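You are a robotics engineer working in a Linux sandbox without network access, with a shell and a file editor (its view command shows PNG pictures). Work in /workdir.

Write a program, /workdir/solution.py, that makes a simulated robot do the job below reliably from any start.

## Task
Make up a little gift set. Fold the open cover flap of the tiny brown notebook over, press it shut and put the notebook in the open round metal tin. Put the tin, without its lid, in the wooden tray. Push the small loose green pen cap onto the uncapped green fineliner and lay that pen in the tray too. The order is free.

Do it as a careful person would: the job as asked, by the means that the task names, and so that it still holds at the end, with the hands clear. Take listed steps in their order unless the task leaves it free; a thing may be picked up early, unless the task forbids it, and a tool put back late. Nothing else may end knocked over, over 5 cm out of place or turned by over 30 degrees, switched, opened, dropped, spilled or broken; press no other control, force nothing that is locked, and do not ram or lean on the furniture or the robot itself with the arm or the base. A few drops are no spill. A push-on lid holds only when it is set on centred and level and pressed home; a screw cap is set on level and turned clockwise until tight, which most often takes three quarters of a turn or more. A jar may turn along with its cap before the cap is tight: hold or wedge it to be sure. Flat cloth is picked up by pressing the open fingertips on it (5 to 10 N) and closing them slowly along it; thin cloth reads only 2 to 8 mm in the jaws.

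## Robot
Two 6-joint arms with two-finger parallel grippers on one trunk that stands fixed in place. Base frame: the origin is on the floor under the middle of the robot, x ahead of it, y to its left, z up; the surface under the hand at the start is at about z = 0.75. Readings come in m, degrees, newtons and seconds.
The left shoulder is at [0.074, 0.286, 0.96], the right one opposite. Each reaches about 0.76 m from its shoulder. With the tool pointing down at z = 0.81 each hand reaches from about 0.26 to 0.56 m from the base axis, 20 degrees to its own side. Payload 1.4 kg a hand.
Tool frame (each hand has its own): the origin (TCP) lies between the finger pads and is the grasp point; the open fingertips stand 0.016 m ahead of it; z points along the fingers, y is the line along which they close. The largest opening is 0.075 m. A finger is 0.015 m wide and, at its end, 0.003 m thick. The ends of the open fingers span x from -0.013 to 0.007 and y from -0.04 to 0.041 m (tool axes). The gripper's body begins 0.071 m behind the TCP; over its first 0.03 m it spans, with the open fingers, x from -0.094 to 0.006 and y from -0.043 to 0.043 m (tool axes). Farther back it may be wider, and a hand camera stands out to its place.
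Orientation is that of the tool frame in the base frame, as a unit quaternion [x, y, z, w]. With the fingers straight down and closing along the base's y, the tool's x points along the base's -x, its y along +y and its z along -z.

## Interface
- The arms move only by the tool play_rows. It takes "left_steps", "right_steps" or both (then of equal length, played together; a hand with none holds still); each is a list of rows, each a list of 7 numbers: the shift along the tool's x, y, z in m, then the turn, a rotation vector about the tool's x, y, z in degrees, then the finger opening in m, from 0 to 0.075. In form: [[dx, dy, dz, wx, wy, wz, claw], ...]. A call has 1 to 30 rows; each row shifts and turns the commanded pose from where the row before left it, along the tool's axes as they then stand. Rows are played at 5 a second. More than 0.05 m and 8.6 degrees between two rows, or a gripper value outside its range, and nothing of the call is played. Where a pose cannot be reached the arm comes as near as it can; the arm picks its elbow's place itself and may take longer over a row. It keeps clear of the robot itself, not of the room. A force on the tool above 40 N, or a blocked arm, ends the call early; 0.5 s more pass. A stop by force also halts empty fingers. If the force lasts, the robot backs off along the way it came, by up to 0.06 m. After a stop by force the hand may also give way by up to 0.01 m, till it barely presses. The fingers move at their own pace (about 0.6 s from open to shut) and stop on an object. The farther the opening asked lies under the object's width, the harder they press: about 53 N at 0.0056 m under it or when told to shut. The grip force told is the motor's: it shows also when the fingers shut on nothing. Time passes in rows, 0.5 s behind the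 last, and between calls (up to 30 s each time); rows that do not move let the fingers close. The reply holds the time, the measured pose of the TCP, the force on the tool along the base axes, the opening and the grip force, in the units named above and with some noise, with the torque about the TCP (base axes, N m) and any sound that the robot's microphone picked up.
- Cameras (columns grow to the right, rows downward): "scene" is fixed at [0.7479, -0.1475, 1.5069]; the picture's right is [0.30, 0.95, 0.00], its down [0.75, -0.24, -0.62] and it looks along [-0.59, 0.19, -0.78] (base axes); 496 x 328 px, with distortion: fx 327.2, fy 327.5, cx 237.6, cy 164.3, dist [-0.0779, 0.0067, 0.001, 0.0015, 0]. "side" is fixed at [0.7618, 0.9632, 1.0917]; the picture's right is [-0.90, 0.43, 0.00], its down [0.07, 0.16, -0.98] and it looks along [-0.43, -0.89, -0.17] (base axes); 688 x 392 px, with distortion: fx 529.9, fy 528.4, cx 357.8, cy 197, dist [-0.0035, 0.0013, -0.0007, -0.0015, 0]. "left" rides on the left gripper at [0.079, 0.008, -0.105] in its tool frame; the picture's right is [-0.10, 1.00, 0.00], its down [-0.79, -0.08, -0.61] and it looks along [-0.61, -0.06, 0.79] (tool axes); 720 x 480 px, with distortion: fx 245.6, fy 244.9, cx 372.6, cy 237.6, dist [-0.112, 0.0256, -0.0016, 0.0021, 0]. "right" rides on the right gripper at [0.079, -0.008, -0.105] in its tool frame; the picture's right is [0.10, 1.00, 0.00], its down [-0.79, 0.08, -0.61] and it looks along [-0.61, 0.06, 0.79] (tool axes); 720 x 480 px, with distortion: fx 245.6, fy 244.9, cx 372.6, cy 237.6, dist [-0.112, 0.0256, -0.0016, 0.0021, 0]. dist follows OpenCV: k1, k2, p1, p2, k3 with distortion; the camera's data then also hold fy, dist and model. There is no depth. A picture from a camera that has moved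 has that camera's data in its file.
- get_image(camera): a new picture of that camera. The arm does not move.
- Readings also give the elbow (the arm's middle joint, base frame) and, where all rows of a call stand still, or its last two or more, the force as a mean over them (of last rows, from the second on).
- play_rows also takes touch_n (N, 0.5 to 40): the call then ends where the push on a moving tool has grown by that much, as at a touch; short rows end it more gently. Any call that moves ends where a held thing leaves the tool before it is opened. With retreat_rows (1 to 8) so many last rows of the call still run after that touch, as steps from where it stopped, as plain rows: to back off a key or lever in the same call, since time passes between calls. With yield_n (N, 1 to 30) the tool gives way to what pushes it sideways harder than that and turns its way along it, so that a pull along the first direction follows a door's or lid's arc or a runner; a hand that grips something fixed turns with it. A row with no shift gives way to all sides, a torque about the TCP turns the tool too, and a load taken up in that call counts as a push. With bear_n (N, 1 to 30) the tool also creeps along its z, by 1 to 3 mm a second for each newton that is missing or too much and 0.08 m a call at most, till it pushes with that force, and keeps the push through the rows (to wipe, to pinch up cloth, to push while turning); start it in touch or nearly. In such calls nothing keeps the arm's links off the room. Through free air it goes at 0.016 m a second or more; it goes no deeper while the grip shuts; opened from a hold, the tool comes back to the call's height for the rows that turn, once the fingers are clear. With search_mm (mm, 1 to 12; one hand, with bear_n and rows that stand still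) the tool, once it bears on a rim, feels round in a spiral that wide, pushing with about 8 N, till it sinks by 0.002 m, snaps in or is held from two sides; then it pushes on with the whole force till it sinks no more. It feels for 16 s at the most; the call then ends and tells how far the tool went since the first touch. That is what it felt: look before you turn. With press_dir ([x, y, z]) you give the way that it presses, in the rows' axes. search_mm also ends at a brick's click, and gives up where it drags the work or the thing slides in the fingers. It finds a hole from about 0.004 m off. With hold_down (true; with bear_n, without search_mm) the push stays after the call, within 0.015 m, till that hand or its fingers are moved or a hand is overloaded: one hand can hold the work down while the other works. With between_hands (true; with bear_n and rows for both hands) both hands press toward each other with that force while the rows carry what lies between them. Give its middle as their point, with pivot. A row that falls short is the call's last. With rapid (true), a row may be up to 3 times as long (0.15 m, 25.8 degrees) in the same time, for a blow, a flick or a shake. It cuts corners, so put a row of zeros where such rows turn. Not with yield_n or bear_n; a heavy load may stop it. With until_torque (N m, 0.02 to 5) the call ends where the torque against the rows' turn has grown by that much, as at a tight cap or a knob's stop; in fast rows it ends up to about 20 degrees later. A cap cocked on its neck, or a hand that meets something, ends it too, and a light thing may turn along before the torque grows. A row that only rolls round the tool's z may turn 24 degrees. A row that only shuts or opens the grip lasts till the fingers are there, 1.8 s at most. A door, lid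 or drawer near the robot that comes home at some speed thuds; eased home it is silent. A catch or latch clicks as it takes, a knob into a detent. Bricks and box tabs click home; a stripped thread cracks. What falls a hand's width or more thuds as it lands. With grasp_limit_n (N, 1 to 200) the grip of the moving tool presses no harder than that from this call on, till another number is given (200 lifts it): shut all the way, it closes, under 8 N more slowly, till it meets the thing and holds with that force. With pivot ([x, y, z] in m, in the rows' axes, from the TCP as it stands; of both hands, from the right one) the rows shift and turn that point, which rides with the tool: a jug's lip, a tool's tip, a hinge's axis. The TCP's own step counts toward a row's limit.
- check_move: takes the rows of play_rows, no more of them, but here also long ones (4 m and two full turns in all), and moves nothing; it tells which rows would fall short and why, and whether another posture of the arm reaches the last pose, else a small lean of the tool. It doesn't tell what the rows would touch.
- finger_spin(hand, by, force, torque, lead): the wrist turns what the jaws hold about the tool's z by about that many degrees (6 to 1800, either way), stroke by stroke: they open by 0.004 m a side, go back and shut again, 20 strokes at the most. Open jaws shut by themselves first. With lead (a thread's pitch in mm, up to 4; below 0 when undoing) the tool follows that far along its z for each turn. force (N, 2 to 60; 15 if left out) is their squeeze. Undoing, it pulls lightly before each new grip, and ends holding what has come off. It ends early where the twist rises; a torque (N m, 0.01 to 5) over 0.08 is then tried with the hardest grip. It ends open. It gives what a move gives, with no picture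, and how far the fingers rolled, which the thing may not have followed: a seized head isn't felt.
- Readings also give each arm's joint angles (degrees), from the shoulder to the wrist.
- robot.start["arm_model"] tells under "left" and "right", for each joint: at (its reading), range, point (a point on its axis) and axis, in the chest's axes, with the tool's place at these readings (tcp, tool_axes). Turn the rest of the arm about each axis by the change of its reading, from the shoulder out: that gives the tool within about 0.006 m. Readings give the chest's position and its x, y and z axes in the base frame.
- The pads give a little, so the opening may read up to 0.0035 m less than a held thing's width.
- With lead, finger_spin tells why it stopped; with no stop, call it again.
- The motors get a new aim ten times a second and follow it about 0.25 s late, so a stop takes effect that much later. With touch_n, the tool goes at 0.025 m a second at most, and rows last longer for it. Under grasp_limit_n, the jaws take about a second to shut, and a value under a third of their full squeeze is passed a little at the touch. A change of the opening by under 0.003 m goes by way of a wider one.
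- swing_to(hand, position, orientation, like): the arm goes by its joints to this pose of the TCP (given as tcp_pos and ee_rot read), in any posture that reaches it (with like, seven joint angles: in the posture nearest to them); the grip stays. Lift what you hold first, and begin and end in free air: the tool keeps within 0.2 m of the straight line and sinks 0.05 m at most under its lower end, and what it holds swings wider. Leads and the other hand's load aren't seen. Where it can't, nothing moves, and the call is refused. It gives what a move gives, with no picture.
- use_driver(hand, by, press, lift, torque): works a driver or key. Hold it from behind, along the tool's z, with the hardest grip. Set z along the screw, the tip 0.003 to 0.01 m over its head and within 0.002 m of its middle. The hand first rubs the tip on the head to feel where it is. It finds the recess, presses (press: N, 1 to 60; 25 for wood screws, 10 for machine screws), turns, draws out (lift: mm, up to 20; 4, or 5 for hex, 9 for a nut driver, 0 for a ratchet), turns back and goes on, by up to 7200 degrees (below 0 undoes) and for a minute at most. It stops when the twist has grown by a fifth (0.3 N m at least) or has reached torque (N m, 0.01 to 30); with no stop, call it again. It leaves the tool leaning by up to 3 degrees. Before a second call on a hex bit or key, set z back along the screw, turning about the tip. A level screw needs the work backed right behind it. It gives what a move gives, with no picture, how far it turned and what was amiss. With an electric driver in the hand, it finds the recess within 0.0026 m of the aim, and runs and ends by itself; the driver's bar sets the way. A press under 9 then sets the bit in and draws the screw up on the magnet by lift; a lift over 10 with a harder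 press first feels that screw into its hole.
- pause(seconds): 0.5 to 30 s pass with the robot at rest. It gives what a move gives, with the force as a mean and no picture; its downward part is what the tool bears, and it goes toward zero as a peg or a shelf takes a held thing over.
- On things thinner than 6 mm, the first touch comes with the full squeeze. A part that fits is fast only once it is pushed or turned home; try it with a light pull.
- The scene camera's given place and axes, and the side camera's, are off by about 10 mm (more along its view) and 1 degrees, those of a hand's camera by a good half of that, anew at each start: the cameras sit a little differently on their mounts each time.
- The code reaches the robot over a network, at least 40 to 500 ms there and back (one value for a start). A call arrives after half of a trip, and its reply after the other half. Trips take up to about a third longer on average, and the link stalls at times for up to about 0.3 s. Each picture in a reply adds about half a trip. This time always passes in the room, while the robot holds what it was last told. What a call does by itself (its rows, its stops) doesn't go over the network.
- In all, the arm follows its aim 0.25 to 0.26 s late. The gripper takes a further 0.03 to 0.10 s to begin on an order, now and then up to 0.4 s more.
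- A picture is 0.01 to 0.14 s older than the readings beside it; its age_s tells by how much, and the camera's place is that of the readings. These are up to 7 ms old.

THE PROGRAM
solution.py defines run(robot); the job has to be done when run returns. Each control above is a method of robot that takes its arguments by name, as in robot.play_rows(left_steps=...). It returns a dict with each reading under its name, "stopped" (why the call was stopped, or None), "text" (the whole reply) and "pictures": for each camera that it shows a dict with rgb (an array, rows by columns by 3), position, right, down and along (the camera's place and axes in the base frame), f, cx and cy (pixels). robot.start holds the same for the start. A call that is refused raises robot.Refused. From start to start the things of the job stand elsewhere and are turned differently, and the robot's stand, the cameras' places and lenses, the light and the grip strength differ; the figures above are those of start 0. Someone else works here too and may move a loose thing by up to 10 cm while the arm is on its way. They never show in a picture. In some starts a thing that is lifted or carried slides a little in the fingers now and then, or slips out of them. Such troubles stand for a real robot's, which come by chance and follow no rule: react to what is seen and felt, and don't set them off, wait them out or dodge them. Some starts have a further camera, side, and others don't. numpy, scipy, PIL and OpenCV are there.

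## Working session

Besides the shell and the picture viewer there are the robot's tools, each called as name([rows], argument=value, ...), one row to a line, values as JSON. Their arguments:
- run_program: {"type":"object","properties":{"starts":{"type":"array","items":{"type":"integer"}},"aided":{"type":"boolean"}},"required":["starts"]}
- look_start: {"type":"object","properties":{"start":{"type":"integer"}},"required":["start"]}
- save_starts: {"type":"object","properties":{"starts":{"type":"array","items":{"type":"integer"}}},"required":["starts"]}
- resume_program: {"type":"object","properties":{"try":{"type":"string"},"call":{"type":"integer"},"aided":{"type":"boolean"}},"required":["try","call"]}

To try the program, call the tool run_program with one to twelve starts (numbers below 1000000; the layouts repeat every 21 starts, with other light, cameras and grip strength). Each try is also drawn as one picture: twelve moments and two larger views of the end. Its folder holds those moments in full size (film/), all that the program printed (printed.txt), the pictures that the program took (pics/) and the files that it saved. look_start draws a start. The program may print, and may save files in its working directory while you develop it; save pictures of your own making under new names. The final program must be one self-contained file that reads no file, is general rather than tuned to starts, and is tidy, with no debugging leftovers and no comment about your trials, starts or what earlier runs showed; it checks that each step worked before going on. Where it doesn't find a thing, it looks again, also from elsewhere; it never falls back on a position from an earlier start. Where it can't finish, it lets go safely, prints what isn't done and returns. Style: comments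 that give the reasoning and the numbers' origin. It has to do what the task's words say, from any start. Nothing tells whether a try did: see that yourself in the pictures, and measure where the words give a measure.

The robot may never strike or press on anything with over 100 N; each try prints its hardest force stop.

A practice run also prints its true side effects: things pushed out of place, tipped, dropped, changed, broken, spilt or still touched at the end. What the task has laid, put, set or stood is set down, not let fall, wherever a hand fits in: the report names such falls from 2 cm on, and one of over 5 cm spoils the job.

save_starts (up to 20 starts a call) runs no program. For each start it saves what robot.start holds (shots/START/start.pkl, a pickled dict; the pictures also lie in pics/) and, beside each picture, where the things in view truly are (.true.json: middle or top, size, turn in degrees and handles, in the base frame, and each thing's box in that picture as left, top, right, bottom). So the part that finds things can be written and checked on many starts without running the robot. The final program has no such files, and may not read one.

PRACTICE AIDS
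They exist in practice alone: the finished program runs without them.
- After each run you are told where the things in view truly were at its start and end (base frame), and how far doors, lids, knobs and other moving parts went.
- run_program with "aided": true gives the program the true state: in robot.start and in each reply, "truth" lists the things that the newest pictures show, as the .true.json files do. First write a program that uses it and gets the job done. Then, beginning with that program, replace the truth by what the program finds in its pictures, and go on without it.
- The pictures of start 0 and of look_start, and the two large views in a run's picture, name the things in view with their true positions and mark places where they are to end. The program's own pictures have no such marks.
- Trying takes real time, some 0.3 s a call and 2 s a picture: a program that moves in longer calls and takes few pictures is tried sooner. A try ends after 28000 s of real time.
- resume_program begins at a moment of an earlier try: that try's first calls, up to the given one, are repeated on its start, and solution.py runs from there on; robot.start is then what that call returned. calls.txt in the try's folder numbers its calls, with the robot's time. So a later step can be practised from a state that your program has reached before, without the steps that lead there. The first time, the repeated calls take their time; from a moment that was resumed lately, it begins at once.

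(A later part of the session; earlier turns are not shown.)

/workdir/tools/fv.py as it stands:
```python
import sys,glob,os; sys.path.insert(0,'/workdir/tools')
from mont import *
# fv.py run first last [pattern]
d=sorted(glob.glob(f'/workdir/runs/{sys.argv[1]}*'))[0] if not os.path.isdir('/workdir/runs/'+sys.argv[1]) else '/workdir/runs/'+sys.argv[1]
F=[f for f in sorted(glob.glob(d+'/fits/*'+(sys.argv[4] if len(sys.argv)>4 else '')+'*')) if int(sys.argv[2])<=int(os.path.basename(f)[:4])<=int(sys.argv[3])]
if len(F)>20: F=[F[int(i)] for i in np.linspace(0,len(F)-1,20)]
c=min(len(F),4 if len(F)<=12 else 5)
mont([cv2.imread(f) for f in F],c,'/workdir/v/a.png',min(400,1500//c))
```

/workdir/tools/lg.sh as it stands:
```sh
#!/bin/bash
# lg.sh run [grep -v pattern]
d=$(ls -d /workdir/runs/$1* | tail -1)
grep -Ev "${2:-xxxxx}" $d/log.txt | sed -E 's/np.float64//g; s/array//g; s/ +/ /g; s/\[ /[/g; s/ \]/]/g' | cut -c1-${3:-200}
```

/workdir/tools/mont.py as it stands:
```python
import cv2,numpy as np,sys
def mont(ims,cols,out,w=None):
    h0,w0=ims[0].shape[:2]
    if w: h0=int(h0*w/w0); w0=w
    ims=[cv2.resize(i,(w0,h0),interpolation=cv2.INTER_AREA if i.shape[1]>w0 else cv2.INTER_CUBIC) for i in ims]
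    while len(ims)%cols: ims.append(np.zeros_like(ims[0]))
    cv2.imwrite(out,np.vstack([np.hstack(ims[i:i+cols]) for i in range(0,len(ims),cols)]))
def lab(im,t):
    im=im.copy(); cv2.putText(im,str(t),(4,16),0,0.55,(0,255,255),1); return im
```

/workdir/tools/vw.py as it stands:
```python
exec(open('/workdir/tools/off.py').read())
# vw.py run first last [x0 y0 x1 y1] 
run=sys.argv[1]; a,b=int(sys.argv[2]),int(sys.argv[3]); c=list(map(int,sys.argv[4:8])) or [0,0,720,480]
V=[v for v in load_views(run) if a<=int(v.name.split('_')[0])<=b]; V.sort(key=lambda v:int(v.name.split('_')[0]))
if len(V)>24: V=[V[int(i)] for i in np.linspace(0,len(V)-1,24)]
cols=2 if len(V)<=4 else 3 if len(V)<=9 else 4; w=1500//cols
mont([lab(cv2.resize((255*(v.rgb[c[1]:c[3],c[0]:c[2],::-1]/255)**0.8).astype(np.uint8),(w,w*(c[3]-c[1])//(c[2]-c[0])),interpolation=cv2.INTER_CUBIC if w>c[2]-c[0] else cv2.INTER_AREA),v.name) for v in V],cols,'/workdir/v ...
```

View /workdir/v/a.png

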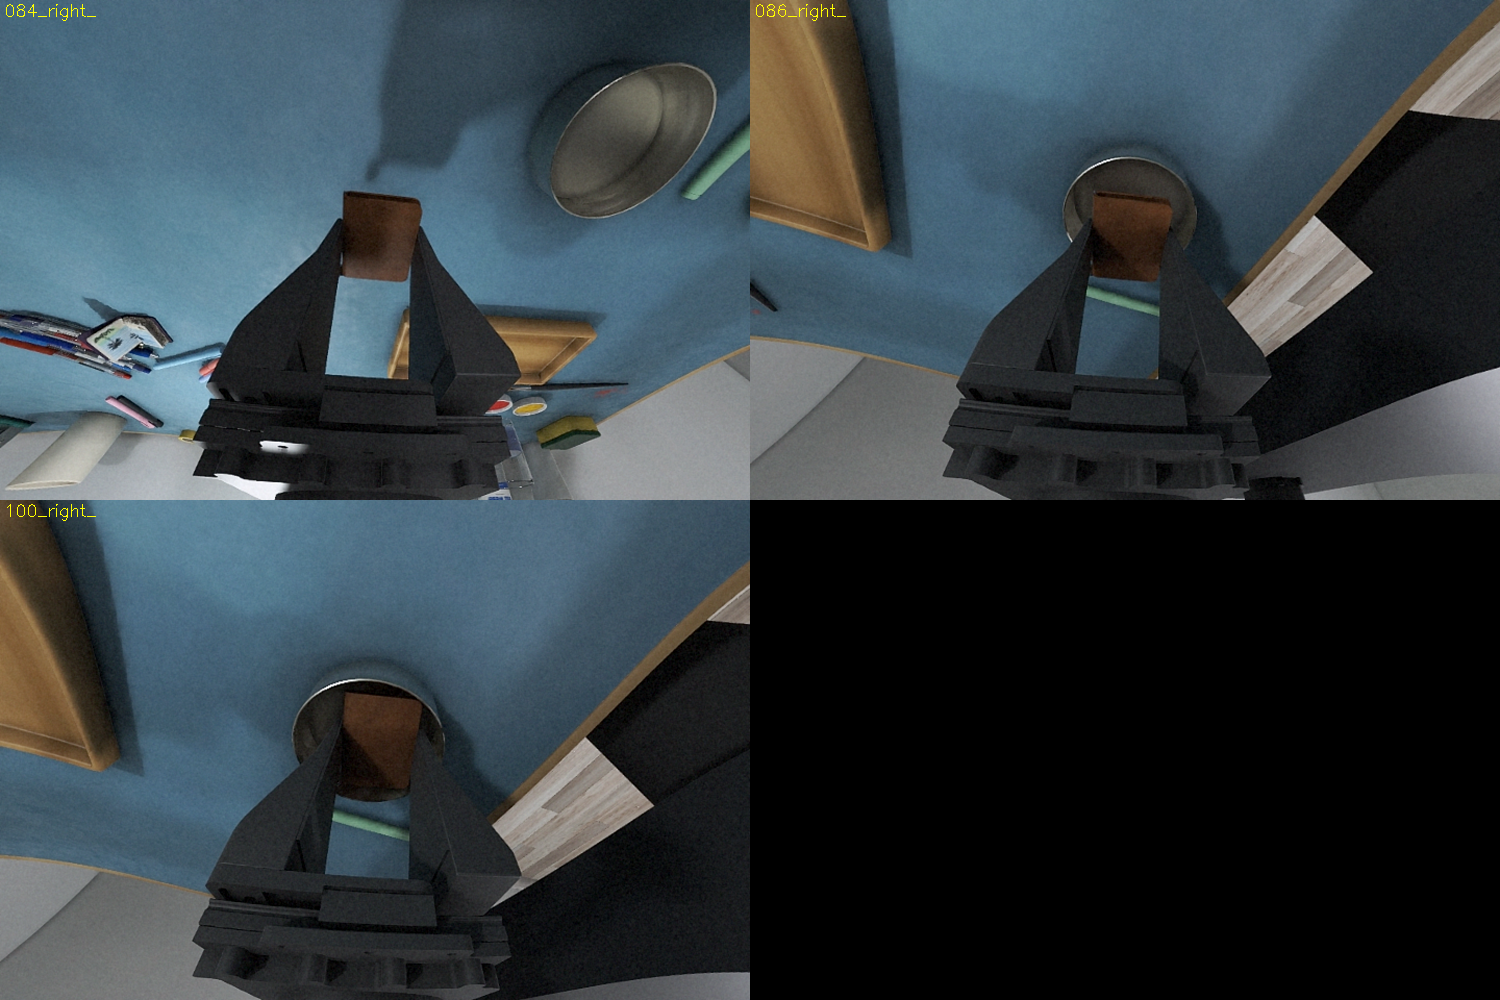

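```bash
cd /workdir && python tools/vw.py 029_start14 86 103 250 130 470 330; n=$(grep -n "TROUBLE" runs/029_start14/log.txt | sed -n 2p | cut -d: -f1); tools/lg.sh 029_start14 'xxxx' 170 | sed -n "$((n-36)),$((n+22))p" | grep -v "fit\[" | grep -v nudge
```

```text
[348 506.8] lower left p [376.4 -76.5 752.1] err [-0.3 0.1 0.9] [-0.1 -0. 0.] lag [-0.3 -0.3 6.2] F [1.3 -2.9 1.9] w 26.5 0.1
[349 507.8] lower left p [376.2 -76.4 751.9] err [-0.5 0.1 0.7] [-0. 0.1 0.] lag [-1. -0. 8.5] F [-0.4 -0.4 3.] w 26.5 0.1
[350 508.7] lower left p [376.2 -76.4 751.7] err [-0.5 0.1 0.5] [-0. 0.1 0.] lag [-1.4 0.1 10.7] F [-1. 0.8 5.7] w 26.5 0.2
[351 510.7] gripped left p [375.4 -77.4 751.8] err [-1.2 -0.9 0.6] [-0. 0.2 -0.1] lag [-2.2 -0.9 10.9] F [-4.2 3.8 3.6] w 8.1 54.1
 TRUE pen [377 -71 796] y-149.0 t90 f0.791 cap [348 -23 797] y-149.0 t90 f0.791
 slid [-0.1 0.6 0.6] [49. 0.4 -9.1] 0.93
put capped pen cost 0.7 [510.1 23.5 759.] -124.2 roll 10.0
 TRUE pen [531 79 800] y-33.0 t90 f0.793 cap [500 32 800] y-33.0 t90 f0.793
 slid [0.2 0.3 0.] [49. -0.4 -8.8] 0.93
 spot[355] tray [533.9 85.3 758.9] yaw 87.8 sc 1.00 0.61 moved [0. -0.3 -0.1]
 spot[355] tin [531.2 138.5 767.9] yaw 0.0 sc 0.71 0.68 moved [1.4 -0.9 0.4]
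[360 523.1] lower left p [531.2 59. 779.8] err [-2.9 1.2 24.4] [0.2 0.2 0.1] lag [-0.4 0.7 3.9] F [-9.7 4.8 0.8] w 8.1 54.3
[361 524.1] lower left p [533.1 58.3 772.5] err [-1. 0.5 17.1] [0. 0.2 0.1] lag [-2.5 1.7 2.9] F [-5.4 3.4 0.2] w 8.1 53.3
[362 525.1] lower left p [532.8 59.2 766.1] err [-1.3 1.5 10.7] [0.2 0.2 -0.2] lag [0.9 -1.4 5.9] F [3.7 -1.6 0.9] w 8.1 53.5
[363 526.1] lower left p [531.8 58.6 760.5] err [-2.3 0.9 5.1] [0.2 0.6 -0.3] lag [-1.4 1.2 3.1] F [-1. -0.1 1.] w 8.1 54.0
[364 527.1] lower left p [534.7 57.2 759.8] err [0.6 -0.6 4.4] [-0.2 -0.2 -0.1] lag [2.3 -0.7 6.9] F [0.6 -0.2 1.5] w 8.1 54.7
[365 528.1] lower left p [533.4 58.4 757.3] err [-0.7 0.6 1.9] [-0.1 -0.1 0.1] lag [1. -1.1 6.8] F [-3.5 1.6 2.9] w 8.1 53.9
[366 529.0] lower left p [533.2 58.6 756.2] err [-0.9 0.8 0.8] [-0.2 0.1 0.3] lag [0.4 -0.2 8.2] F [-3.6 2.1 2.1] w 8.1 54.0
[367 530.3] lower left p [535.8 57.2 756.2] err [1.7 -0.5 0.8] [-0. -0.1 0.2] lag [2.2 -1.1 10.6] F [-2. 1.2 1.3] w 8.1 53.6
[368 531.2] lower left p [536.8 56.8 756.4] err [2.7 -1. 1.] [-0.2 -0.4 0.1] lag [4.6 -1.9 13.1] F [3.9 -1.6 2.8] w 8.1 53.9
[368 531.2] down left p [536.8 56.8 756.4] err [2.7 -1. 1.] [-0.2 -0.4 0.1] lag [4.6 -1.9 13.1] F [3.9 -1.6 2.8] w 8.1 53.9
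 TRUE pen [536 77 761] y-33.0 t90 f0.755 cap [505 30 762] y-33.0 t90 f0.755
 spot[373] tray [532.3 85.8 758.2] yaw 87.4 sc 1.00 0.66 moved [-1.5 0.5 -0.8]
 spot[375] capped pen [541.5 58.5 757.8] yaw -123.3 sc 0.93 0.92 moved [2.9 -1.7 -1.9]
 inside capped pen 3.4
TROUBLE the capped pen has not come to lie in the tray
CHECKPOINT trouble375 call 375 t 539.9
 spot[377] tray [532.7 86. 757.8] yaw 87.4 sc 1.00 0.57 moved [0.4 0.2 -1.2]
 spot[379] capped pen [541.2 57.8 757.6] yaw -122.8 sc 0.92 0.86 moved [-0.8 -0.3 -2.1]
 spot[381] tray [532.9 86.5 757.6] yaw 87.5 sc 0.98 0.53 moved [0.1 0.5 -1.4]
 spot[383] capped pen [541.6 58.2 757.3] yaw -122.4 sc 0.91 0.79 moved [-0.2 0.7 -2.4]
 inside capped pen 2.0
 spot[385] tin [530.4 138.8 767.2] yaw 0.0 sc 0.67 1.00 moved [-0.8 0.3 -0.2]
 spot[385] shut notebook [529. 144.2 764.6] yaw -32.1 sc 0.99 0.84 moved [-0.2 -1.3 3.2]
 spot[385] tin [530.5 138.8 767.] yaw 0.0 sc 0.67 1.00 moved [0.1 -0. -0.5]
 spot[385] tin [530.4 138.8 767.1] yaw 0.0 sc 0.67 1.00 moved [-0.1 0. -0.4]
 spot[385] shut notebook [529. 144.2 764.6] yaw -32.1 sc 0.99 0.84 moved [-0. -0. 3.2]
 inside shut notebook 0.8
 spot[387] tray [532.8 87.3 757.4] yaw 87.6 sc 0.98 0.52 moved [-0. 0.8 -1.6]
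```

View /workdir/v/a.png

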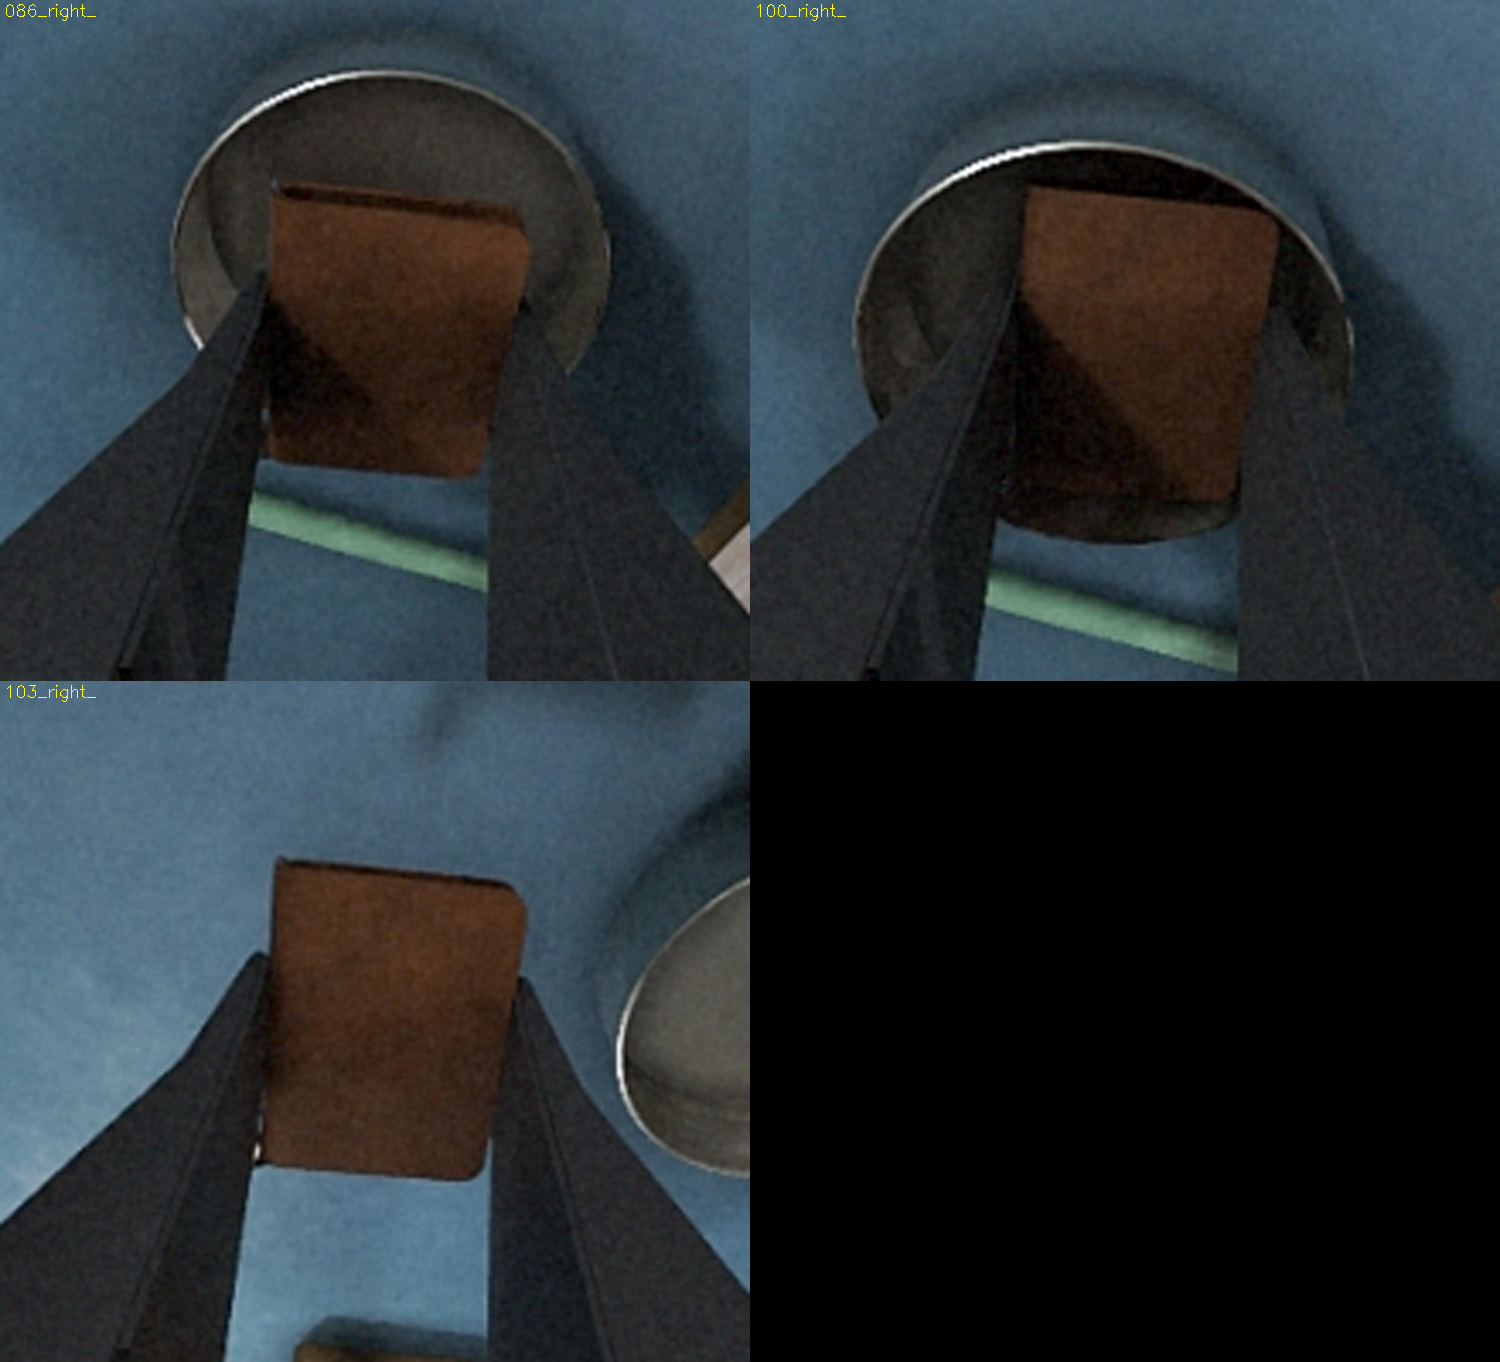

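```bash
cd /workdir && n=$(grep -n "CHECKPOINT pen" runs/029_start11/log.txt | sed -n 1p | cut -d: -f1); tools/lg.sh 029_start11 'xxxx' 170 | sed -n "$((n-12)),\$p" | grep -v "fit\[" | grep -v nudge | cut -c1-130; python tools/fv.py 029_start11 488 545 capped
```

```text
[484 675.4] down left p [603.3 89.6 758.3] err [2.1 -0.3 1.] [-0.3 -0.6 0.1] lag [4.3 0.1 9.6] F [-3.7 2.8 2.5] w 8.1 59.8
 TRUE pen [611 98 763] y-53.0 t90 f0.757 cap [567 64 761] y127.0 t90 f0.754
 call 486 play_rows t 677.6 {'stops so far': 1}
 call 487 play_rows t 679.4 {'stops so far': 1}
 call 488 play_rows t 682.1 {'stops so far': 1}
 spot[489] tray [611.5 116.1 757.8] yaw 68.7 sc 1.00 0.64 moved [-1.5 1.4 -1.2]
 call 490 play_rows t 683.7 {'stops so far': 1}
 spot[491] capped pen [608.2 88.2 755.7] yaw -144.5 sc 0.95 0.96 moved [1.9 -3.9 -4.]
 inside capped pen 2.3
 TRUE pen [613 95 760] y-52.0 t90 f0.754 cap [569 61 760] y-50.0 t90 f0.753 tray [615 121 759] y-111.0 t0 f0.75
CHECKPOINT pen call 491 t 683.7
 call 492 play_rows t 685.8 {'stops so far': 1}
 spot[493] tin [627.6 168.3 766.5] yaw 0.0 sc 0.80 1.00 moved [1.4 2. -1.]
 call 494 play_rows t 687.5 {'stops so far': 1}
 spot[495] shut notebook [628.3 173.2 762.5] yaw -42.1 sc 0.98 0.79 moved [0.6 0.2 1.1]
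 call 496 play_rows t 689.0 {'stops so far': 1}
 spot[497] tin [627.3 168.9 765.7] yaw 0.0 sc 0.80 1.00 moved [-0.4 0.6 -1.8]
 call 498 play_rows t 690.5 {'stops so far': 1}
 spot[499] tin [627.4 169. 766.1] yaw 0.0 sc 0.80 1.00 moved [0.2 0.1 -1.4]
 call 500 play_rows t 692.0 {'stops so far': 1}
 spot[501] shut notebook [628. 173.8 762.4] yaw -41.6 sc 0.99 0.80 moved [-0.2 -0.1 1.]
 inside shut notebook -0.1
 call 502 play_rows t 693.9 {'stops so far': 1}
 spot[503] tray [611.2 116.2 756.8] yaw 68.7 sc 1.00 0.65 moved [-0.4 0.1 -2.2]
 call 504 play_rows t 695.8 {'stops so far': 1}
 spot[505] tin [627.3 168.3 766.5] yaw 0.0 sc 0.79 1.00 moved [-0.1 -0.7 -1.]
 inside tin -0.5
 call 506 play_rows t 697.7 {'stops so far': 1}
 spot[507] tray [611.2 115.8 756.8] yaw 68.7 sc 1.00 0.65 moved [0.1 -0.4 -2.2]
 call 508 play_rows t 699.8 {'stops so far': 1}
 spot[509] capped pen [608.9 87.3 755.1] yaw -145.0 sc 0.93 0.92 moved [0.4 -0.5 -4.6]
 call 510 play_rows t 701.4 {'stops so far': 1}
 spot[511] tray [611.1 115.8 757.8] yaw 68.7 sc 0.99 0.59 moved [-0.1 -0. -1.2]
 call 512 play_rows t 703.1 {'stops so far': 1}
 spot[513] capped pen [609.1 87.8 754.5] yaw -145.5 sc 0.94 0.93 moved [-0.2 1. -5.2]
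 inside capped pen 4.8
take capped pen right cost 4.0 at [-42. 0. 0.4] pitch 50.0
 call 514 play_rows t 708.2 {'stops so far': 1}
 call 515 play_rows t 713.1 {'stops so far': 1}
 spot[516] capped pen [602.9 87.5 760.7] yaw -141.9 sc 0.90 0.99 moved [-6.5 0.2 1.]
 call 517 play_rows t 714.7 {'stops so far': 1}
 spot[518] capped pen [614.8 96.2 756.3] yaw -141.7 sc 0.78 1.00 moved [11.7 8.9 -3.4]
take capped pen right cost 4.24 at [-42. 0. 0.4] pitch 50.0
 call 519 play_rows t 716.9 {'stops so far': 1}
 call 520 play_rows t 718.1 {'stops so far': 1}
 spot[521] capped pen [603.3 88.6 756.9] yaw -141.4 sc 0.95 0.77 moved [-11.7 -7.1 -2.8]
 call 522 play_rows t 719.8 {'stops so far': 1}
 call 523 play_rows t 720.8 {'stops so far': 1}
 call 524 play_rows t 721.7 {'stops so far': 1}
 spot[525] capped pen [612. 94.4 758.5] yaw 38.8 sc 0.86 0.97 moved [8.3 6.4 -1.2]
take capped pen right cost 4.76 at [-42. 0. 0.4] pitch 50.0
 call 526 play_rows t 723.9 {'stops so far': 1}
 call 527 play_rows t 725.0 {'stops so far': 1}
 spot[528] capped pen [603.9 86.6 760.8] yaw 38.8 sc 0.93 0.78 moved [-8.5 -7.3 1.1]
 call 529 play_rows t 726.8 {'stops so far': 1}
 call 530 play_rows t 727.7 {'stops so far': 1}
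 call 531 play_rows t 728.7 {'stops so far': 1}
 spot[532] capped pen [609.1 91.9 758.9] yaw 38.8 sc 0.86 0.97 moved [5.6 4.7 -0.8]
take capped pen right cost 4.43 at [-42. 0. 0.4] pitch 50.0
 call 533 play_rows t 730.9 {'stops so far': 1}
 call 534 play_rows t 732.1 {'stops so far': 1}
 spot[535] capped pen [598.7 81.7 763.2] yaw 38.8 sc 0.94 0.81 moved [-10.8 -9.7 3.5]
 call 536 play_rows t 733.6 {'stops so far': 1}
 call 537 play_rows t 734.8 {'stops so far': 1}
 call 538 play_rows t 735.7 {'stops so far': 1}
 call 539 play_rows t 736.6 {'stops so far': 1}
 spot[540] capped pen NOT SEEN
take capped pen right cost 4.13 at [-42. 0. 0.4] pitch 50.0
 call 541 play_rows t 739.0 {'stops so far': 1}
 call 542 play_rows t 740.2 {'stops so far': 1}
 spot[543] capped pen [601.8 84.1 761.8] yaw 38.5 sc 0.87 0.98 moved [3.5 1.8 2.1]
 call 544 play_rows t 741.7 {'stops so far': 1}
 spot[545] capped pen [608.4 90.9 758.] yaw 38.6 sc 0.85 0.98 moved [7. 6.3 -1.7]
TROUBLE the capped pen was not seen twice in one place
CHECKPOINT trouble545 call 545 t 741.7
 call 546 play_rows t 743.7 {'stops so far': 1}
 call 547 play_rows t 745.0 {'stops so far': 1}
 spot[548] tray [609.3 115.8 755.9] yaw 68.5 sc 1.00 0.76 moved [-1.8 0. -3.1]
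 call 549 play_rows t 746.5 {'stops so far': 1}
 spot[550] capped pen [604.7 87.6 760.7] yaw 39.5 sc 0.88 0.92 moved [-4. -2.8 1.]
 call 551 play_rows t 751.3 {'stops so far': 1}
 call 552 play_rows t 755.6 {'stops so far': 1}
 spot[553] tray [611.2 115.4 756.9] yaw 68.7 sc 1.00 0.65 moved [1.9 -0.4 -2.1]
 call 554 play_rows t 757.7 {'stops so far': 1}
 spot[555] capped pen [607.2 89.2 759.9] yaw 38.9 sc 0.84 0.86 moved [2.1 2.2 0.2]
 inside capped pen -3.0
 call 556 play_rows t 761.9 {'stops so far': 1}
```

View /workdir/v/a.png

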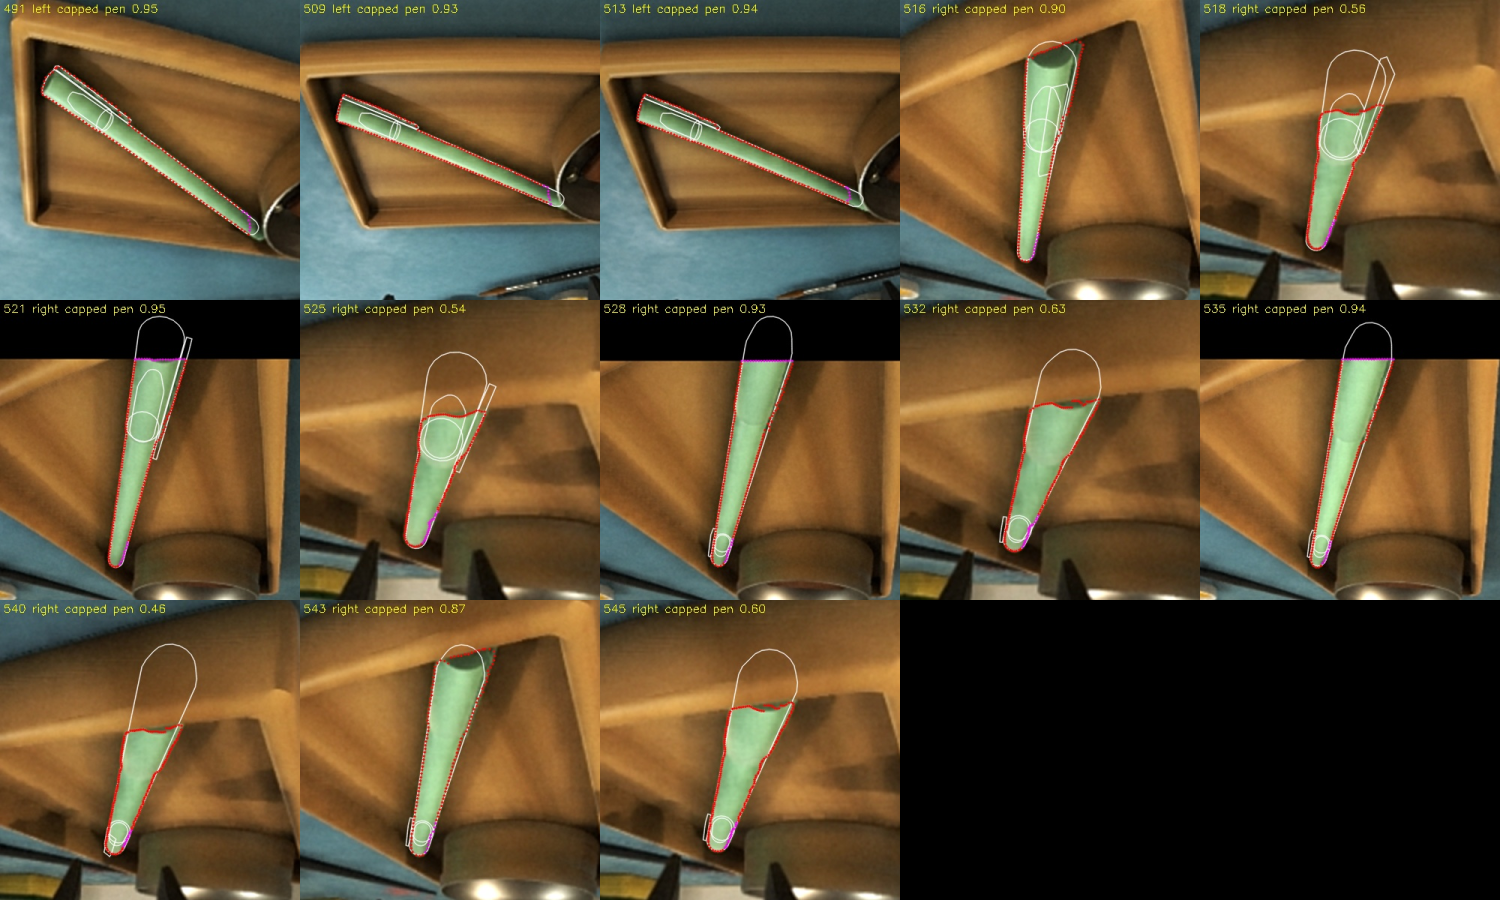

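```bash
cd /workdir && for k in "capped pen" "tin" "shut notebook"; do echo "$k: $(cat runs/02[6-9]*/log.txt | grep "inside $k" | awk '{print $NF}' | awk '$1<15' | sort -n | awk '{a[NR]=$1} END{print NR, a[1], a[int(NR*.1)], a[int(NR*.5)], a[int(NR*.9)], a[NR-3], a[NR-2], a[NR-1], a[NR]}')"; done; cat src/a_core.py
```

```text
capped pen: 45 -10.3 -7.7 -3.6 1.2 2.3 3.3 3.4 4.8
tin: 43 -2.4 -1.3 0.3 1.4 1.8 1.9 1.9 2.1
shut notebook: 45 -2.7 -1.5 0.9 2.6 3.2 3.3 3.5 3.8
import copy

import cv2
import numpy as np
from scipy.optimize import least_squares
from scipy.signal import fftconvolve
from scipy.spatial.transform import Rotation

TABLE = 0.75        # the desk top, from the task sheet; the calibration is anchored to it
OPEN = 0.075        # largest opening of the jaws
TIP = 0.016         # the fingertips stand this far ahead of the TCP
UP = np.array([0.0, 0.0, 1.0])
JOINTS = [0, 1, 3, 4, 5, 6]     # the third of the seven readings is a joint that does not move


class Trouble(Exception):
    """A step did not work; the text says what was seen or felt."""


# ---------------------------------------------------------------- geometry

def unit(v):
    v = np.asarray(v, float)
    return v / np.maximum(np.linalg.norm(v, axis=-1, keepdims=True), 1e-12)


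def turn(rotvec):
    return Rotation.from_rotvec(rotvec).as_matrix()


def rotvec(R):
    return Rotation.from_matrix(R).as_rotvec()


def pose(p=(0, 0, 0), R=np.eye(3)):
    T = np.eye(4)
    T[:3, :3], T[:3, 3] = R, p
    return T


def inverse(T):
    return pose(-T[:3, :3].T @ T[:3, 3], T[:3, :3].T)


def about(point, axis, angles):
    """The move, or an array of moves, that turns about a line."""
    x, y, z = axis
    twist = np.array([[0, -z, y, 0], [z, 0, -x, 0], [-y, x, 0, 0], [0, 0, 0, 0]])
    twist[:3, 3] = -twist[:3, :3] @ point
    return np.eye(4) + np.multiply.outer(np.sin(angles), twist) + np.multiply.outer(1 - np.cos(angles), twist @ twist)


def apply(T, points):
    return np.asarray(points, float) @ T[:3, :3].T + T[:3, 3]


def carried(poses, points):
    """The points as each of many poses places them."""
    return points @ np.swapaxes(poses[..., :3, :3], -1, -2) + poses[..., None, :3, 3]


def difference(A, B):
    """The shift and the turn that take pose B to pose A."""
    return np.r_[A[:3, 3] - B[:3, 3], rotvec(A[:3, :3] @ B[:3, :3].T)]


def shifted(T, by):
    return pose(T[:3, 3] + by, T[:3, :3])


def at_height(T, z):
    return shifted(T, UP * (z - T[2, 3]))


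def aimed(T, origin, axis):
    """The pose with this origin and x axis that is least turned from T."""
    normal = np.cross(T[:3, 0], axis)
    return pose(origin, turn(unit(normal) * np.arctan2(np.linalg.norm(normal), T[:3, 0] @ axis)) @ T[:3, :3])


def heading(v):
    return np.arctan2(v[1], v[0])


def level(yaw):
    return np.array([np.cos(yaw), np.sin(yaw), 0.0])


def pointing_down(yaw, pitch=0.0, roll=0.0):
    """Tool axes with the fingers down and the camera looking toward yaw.
    Pitch swings the fingertips away from the camera's side, roll swings them to the left."""
    return turn(UP * yaw) @ turn([roll, 0, 0]) @ turn([0, -pitch, 0]) @ np.diag([-1.0, 1.0, -1.0])


# ---------------------------------------------------------------- arm model

class Chain:
    """The arm as its motors read it. Poses are those of the point between the fingertips."""

    UPRIGHT = np.radians([0, 0, 0, 0, 90, 0])       # at these readings the whole arm points straight up

    def __init__(self, model, chest):
        self.zero = np.radians(model["at"])[JOINTS]
        self.limits = np.radians(model["range"])[JOINTS]
        self.points = np.array(model["point"])[JOINTS] + chest
        self.axes = unit(np.array(model["axis"])[JOINTS])
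        axes = Rotation.from_matrix(np.transpose(model["tool_axes"])).as_matrix()
        self.tool = pose(model["tcp"] + chest, axes) @ pose(UP * TIP)
        # Upper arm, forearm and wrist link lie in one upright plane: complex numbers, up + i * outward.
        tool, points, axes = self.forward(self.UPRIGHT)
        planar = points[:, 2] + 1j * points[:, 0]
        self.shoulder = np.r_[points[0, :2], points[1, 2]]
        self.collar, self.upper, self.fore, self.link = np.diff(planar[:5])
        self.wrist = apply(inverse(tool), points[3] + UP * self.link.real)
        self.senses = np.sign(axes.sum(axis=1))

    def forward(self, q):
        """The tool's pose, and a point on and the direction of each joint's axis."""
        T, points, axes = np.eye(4), [], []
        for point, axis, angle in zip(self.points, self.axes, q - self.zero):
            points.append(apply(T, point))
            axes.append(T[:3, :3] @ axis)
            T = T @ about(point, axis, angle)
        return T @ self.tool, np.array(points), np.array(axes)

    def tools(self, q):
        """The tool's pose for each of an array of joint angles."""
        T = self.tool
        for joint in range(5, -1, -1):
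            T = about(self.points[joint], self.axes[joint], q[..., joint] - self.zero[joint]) @ T
        return T

    def posture(self, tools):
        """Joint angles, elbow up, for a pose or an array of poses. Beyond its reach the arm is straight."""
        wrist = tools[..., :3, :3] @ self.wrist + tools[..., :3, 3] - self.shoulder
        bearing = np.arctan2(wrist[..., 1], wrist[..., 0])
        # The tool's three axes: their parts outward + i * across, and upward.
        flat = (tools[..., 0, :3] + 1j * tools[..., 1, :3]) * np.exp(-1j * bearing)[..., None]
        planar = tools[..., 2, :3] + 1j * flat.real
        dip = np.angle(planar[..., 2]) % (2 * np.pi)
        normal = (planar * np.exp(-1j * dip)[..., None]).imag
        span = (wrist[..., 2] + 1j * (np.hypot(wrist[..., 0], wrist[..., 1]) - self.collar.imag)
                - self.link.real * np.exp(1j * dip))
        upper, fore = abs(self.upper), abs(self.fore)
        bend = np.arccos(np.clip((abs(span) ** 2 - upper ** 2 - fore ** 2) / (2 * upper * fore), -1, 1))
        shoulder = np.angle(span / (upper + fore * np.exp(1j * bend)))
        elbow = bend - np.angle(self.fore)
        angles = [bearing, shoulder, elbow, dip - shoulder - elbow, -np.arcsin(flat[..., 2].imag),
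                  np.arctan2(-normal[..., 1], normal[..., 0])]
        return self.UPRIGHT + self.senses * np.stack(angles, axis=-1)


class Errors:
    """How an arm and its camera differ from their readings. The numbers are multiples of a
    spread round an expected value, so that zero is the best guess before any picture."""

    COUNT = 20

    def __init__(self, x=np.zeros(COUNT)):
        self.offsets = 0.04 * x[:6]                         # rad; the sheet tells of 2 to 6 degrees
        self.base = 0.007 * x[6:9]                          # m
        self.mount_shift = 0.008 * x[9:12]                  # m, in the tool's axes
        self.mount_turn = turn(0.008 * x[12:15])
        # Shoulder, elbow and two wrist joints sag with the lever of the hand's weight (rad per m).
        self.sag = np.array([0.015, 0.0, 0.1, 0.16]) + np.array([0.01, 0.02, 0.04, 0.04]) * x[15:19]
        # No weight loads the first joint, so it trails its motor by its play, either way.
        self.play = 0.002 + 0.0005 * x[19]

    def correction(self, frames, swing):
        """The rigid move that takes a pose as read to the true one."""
        T, points, axes = frames
        weight_at = 0.7 * points[5] + 0.3 * T[:3, 3]
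        angles = self.offsets.copy()
        angles[0] -= self.play * swing
        angles[1:5] += self.sag * np.sum(np.cross(weight_at - points[1:5], -UP) * axes[1:5], axis=1)
        G = pose(self.base)
        for point, axis, angle in zip(points, axes, angles):
            G = G @ about(point, axis, angle)
        return G

    def mounted(self, nominal):
        """The camera's true pose on the tool."""
        return pose(nominal[:3, 3] + self.mount_shift, self.mount_turn @ nominal[:3, :3])


# ---------------------------------------------------------------- pictures

class View:
    """One picture. That of a hand's camera also keeps the arm's readings."""

    def __init__(self, picture, arm=None):
        self.rgb = picture["rgb"]
        self.matrix = np.array([[picture["f"], 0, picture["cx"]],
                                [0, picture.get("fy", picture["f"]), picture["cy"]], [0, 0, 1]])
        self.dist = np.array(picture.get("dist", np.zeros(5)), float)
        axes = np.transpose([picture["right"], picture["down"], picture["along"]])
        self.read = pose(picture["position"], Rotation.from_matrix(axes).as_matrix())
        self.camera, self.side = self.read, None
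        self.gain = mat_gain(self.rgb)
        self.colours = Colours(cv2.GaussianBlur(self.values, (0, 0), 0.9), 246 * self.gain)
        self.covered = np.zeros(self.rgb.shape[:2], bool)
        if arm:
            self.side, self.width, self.swing = arm.side, arm.width, arm.swing
            self.frames = arm.chain.forward(arm.q)
            self.mount = inverse(arm.read) @ self.read
            self.correct(arm.errors, self.mount if arm.mount is None else arm.mount)

    @property
    def values(self):
        return cv2.transform(self.rgb.astype(np.float32), np.diag(self.gain))

    def correct(self, errors, mount):
        self.tool = errors.correction(self.frames, self.swing) @ self.read @ inverse(mount)
        self.camera = self.tool @ errors.mounted(mount)

    def behind(self, lumps):
        """The same picture, with the parts that these lumps cover left out."""
        other = copy.copy(self)
        other.covered = cv2.dilate(silhouette(self, lumps)[0].astype(np.uint8), np.ones((11, 11))) > 0
        return other

    def through(self, window):
        """The same picture, with all left out that does not show through this ring of points."""
        other = copy.copy(self)
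        other.covered = self.covered | ~silhouette(self, [window])[0]
        return other

    def in_frame(self, frame):
        """The same picture, with its places counted in another frame."""
        other = copy.copy(self)
        other.camera = inverse(frame) @ self.camera
        return other

    def pixels_of_local(self, points):
        x, y, z = np.moveaxis(points, -1, 0)
        x, y = (x, y) / np.maximum(z, np.hypot(x, y) / 4 + 1e-9)     # what lies behind the camera goes far outside
        k1, k2, p1, p2, k3 = self.dist
        r2 = x * x + y * y
        gain = 1 + r2 * (k1 + r2 * (k2 + r2 * k3))
        bent = np.stack([x * gain + 2 * p1 * x * y + p2 * (r2 + 2 * x * x),
                         y * gain + 2 * p2 * x * y + p1 * (r2 + 2 * y * y)], axis=-1)
        return bent * np.diag(self.matrix)[:2] + self.matrix[:2, 2]

    def pixels(self, points):
        return self.pixels_of_local(apply(inverse(self.camera), points))

    def local_rays(self, pixels):
        flat = cv2.undistortPointsIter(np.reshape(pixels, (-1, 1, 2)).astype(float), self.matrix,
                                       self.dist, None, None, (3, 50, 1e-6)).reshape(-1, 2)
        return unit(np.c_[flat, np.ones(len(flat))])

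    def rays(self, pixels):
        return self.local_rays(pixels) @ self.camera[:3, :3].T

    def on_plane(self, pixels, z):
        rays = self.rays(pixels)
        reach = (z - self.camera[2, 3]) / np.minimum(rays[:, 2:], -1e-3)
        return self.camera[:3, 3] + rays * reach


def sample(image, pixels):
    """The image's values at these (column, row) places, zero outside it."""
    grid = np.clip(pixels, -9, 9000).astype(np.float32)
    if grid.ndim == 2:
        return cv2.remap(image, grid[None], None, cv2.INTER_LINEAR)[0]
    return cv2.remap(image, grid, None, cv2.INTER_LINEAR)
```

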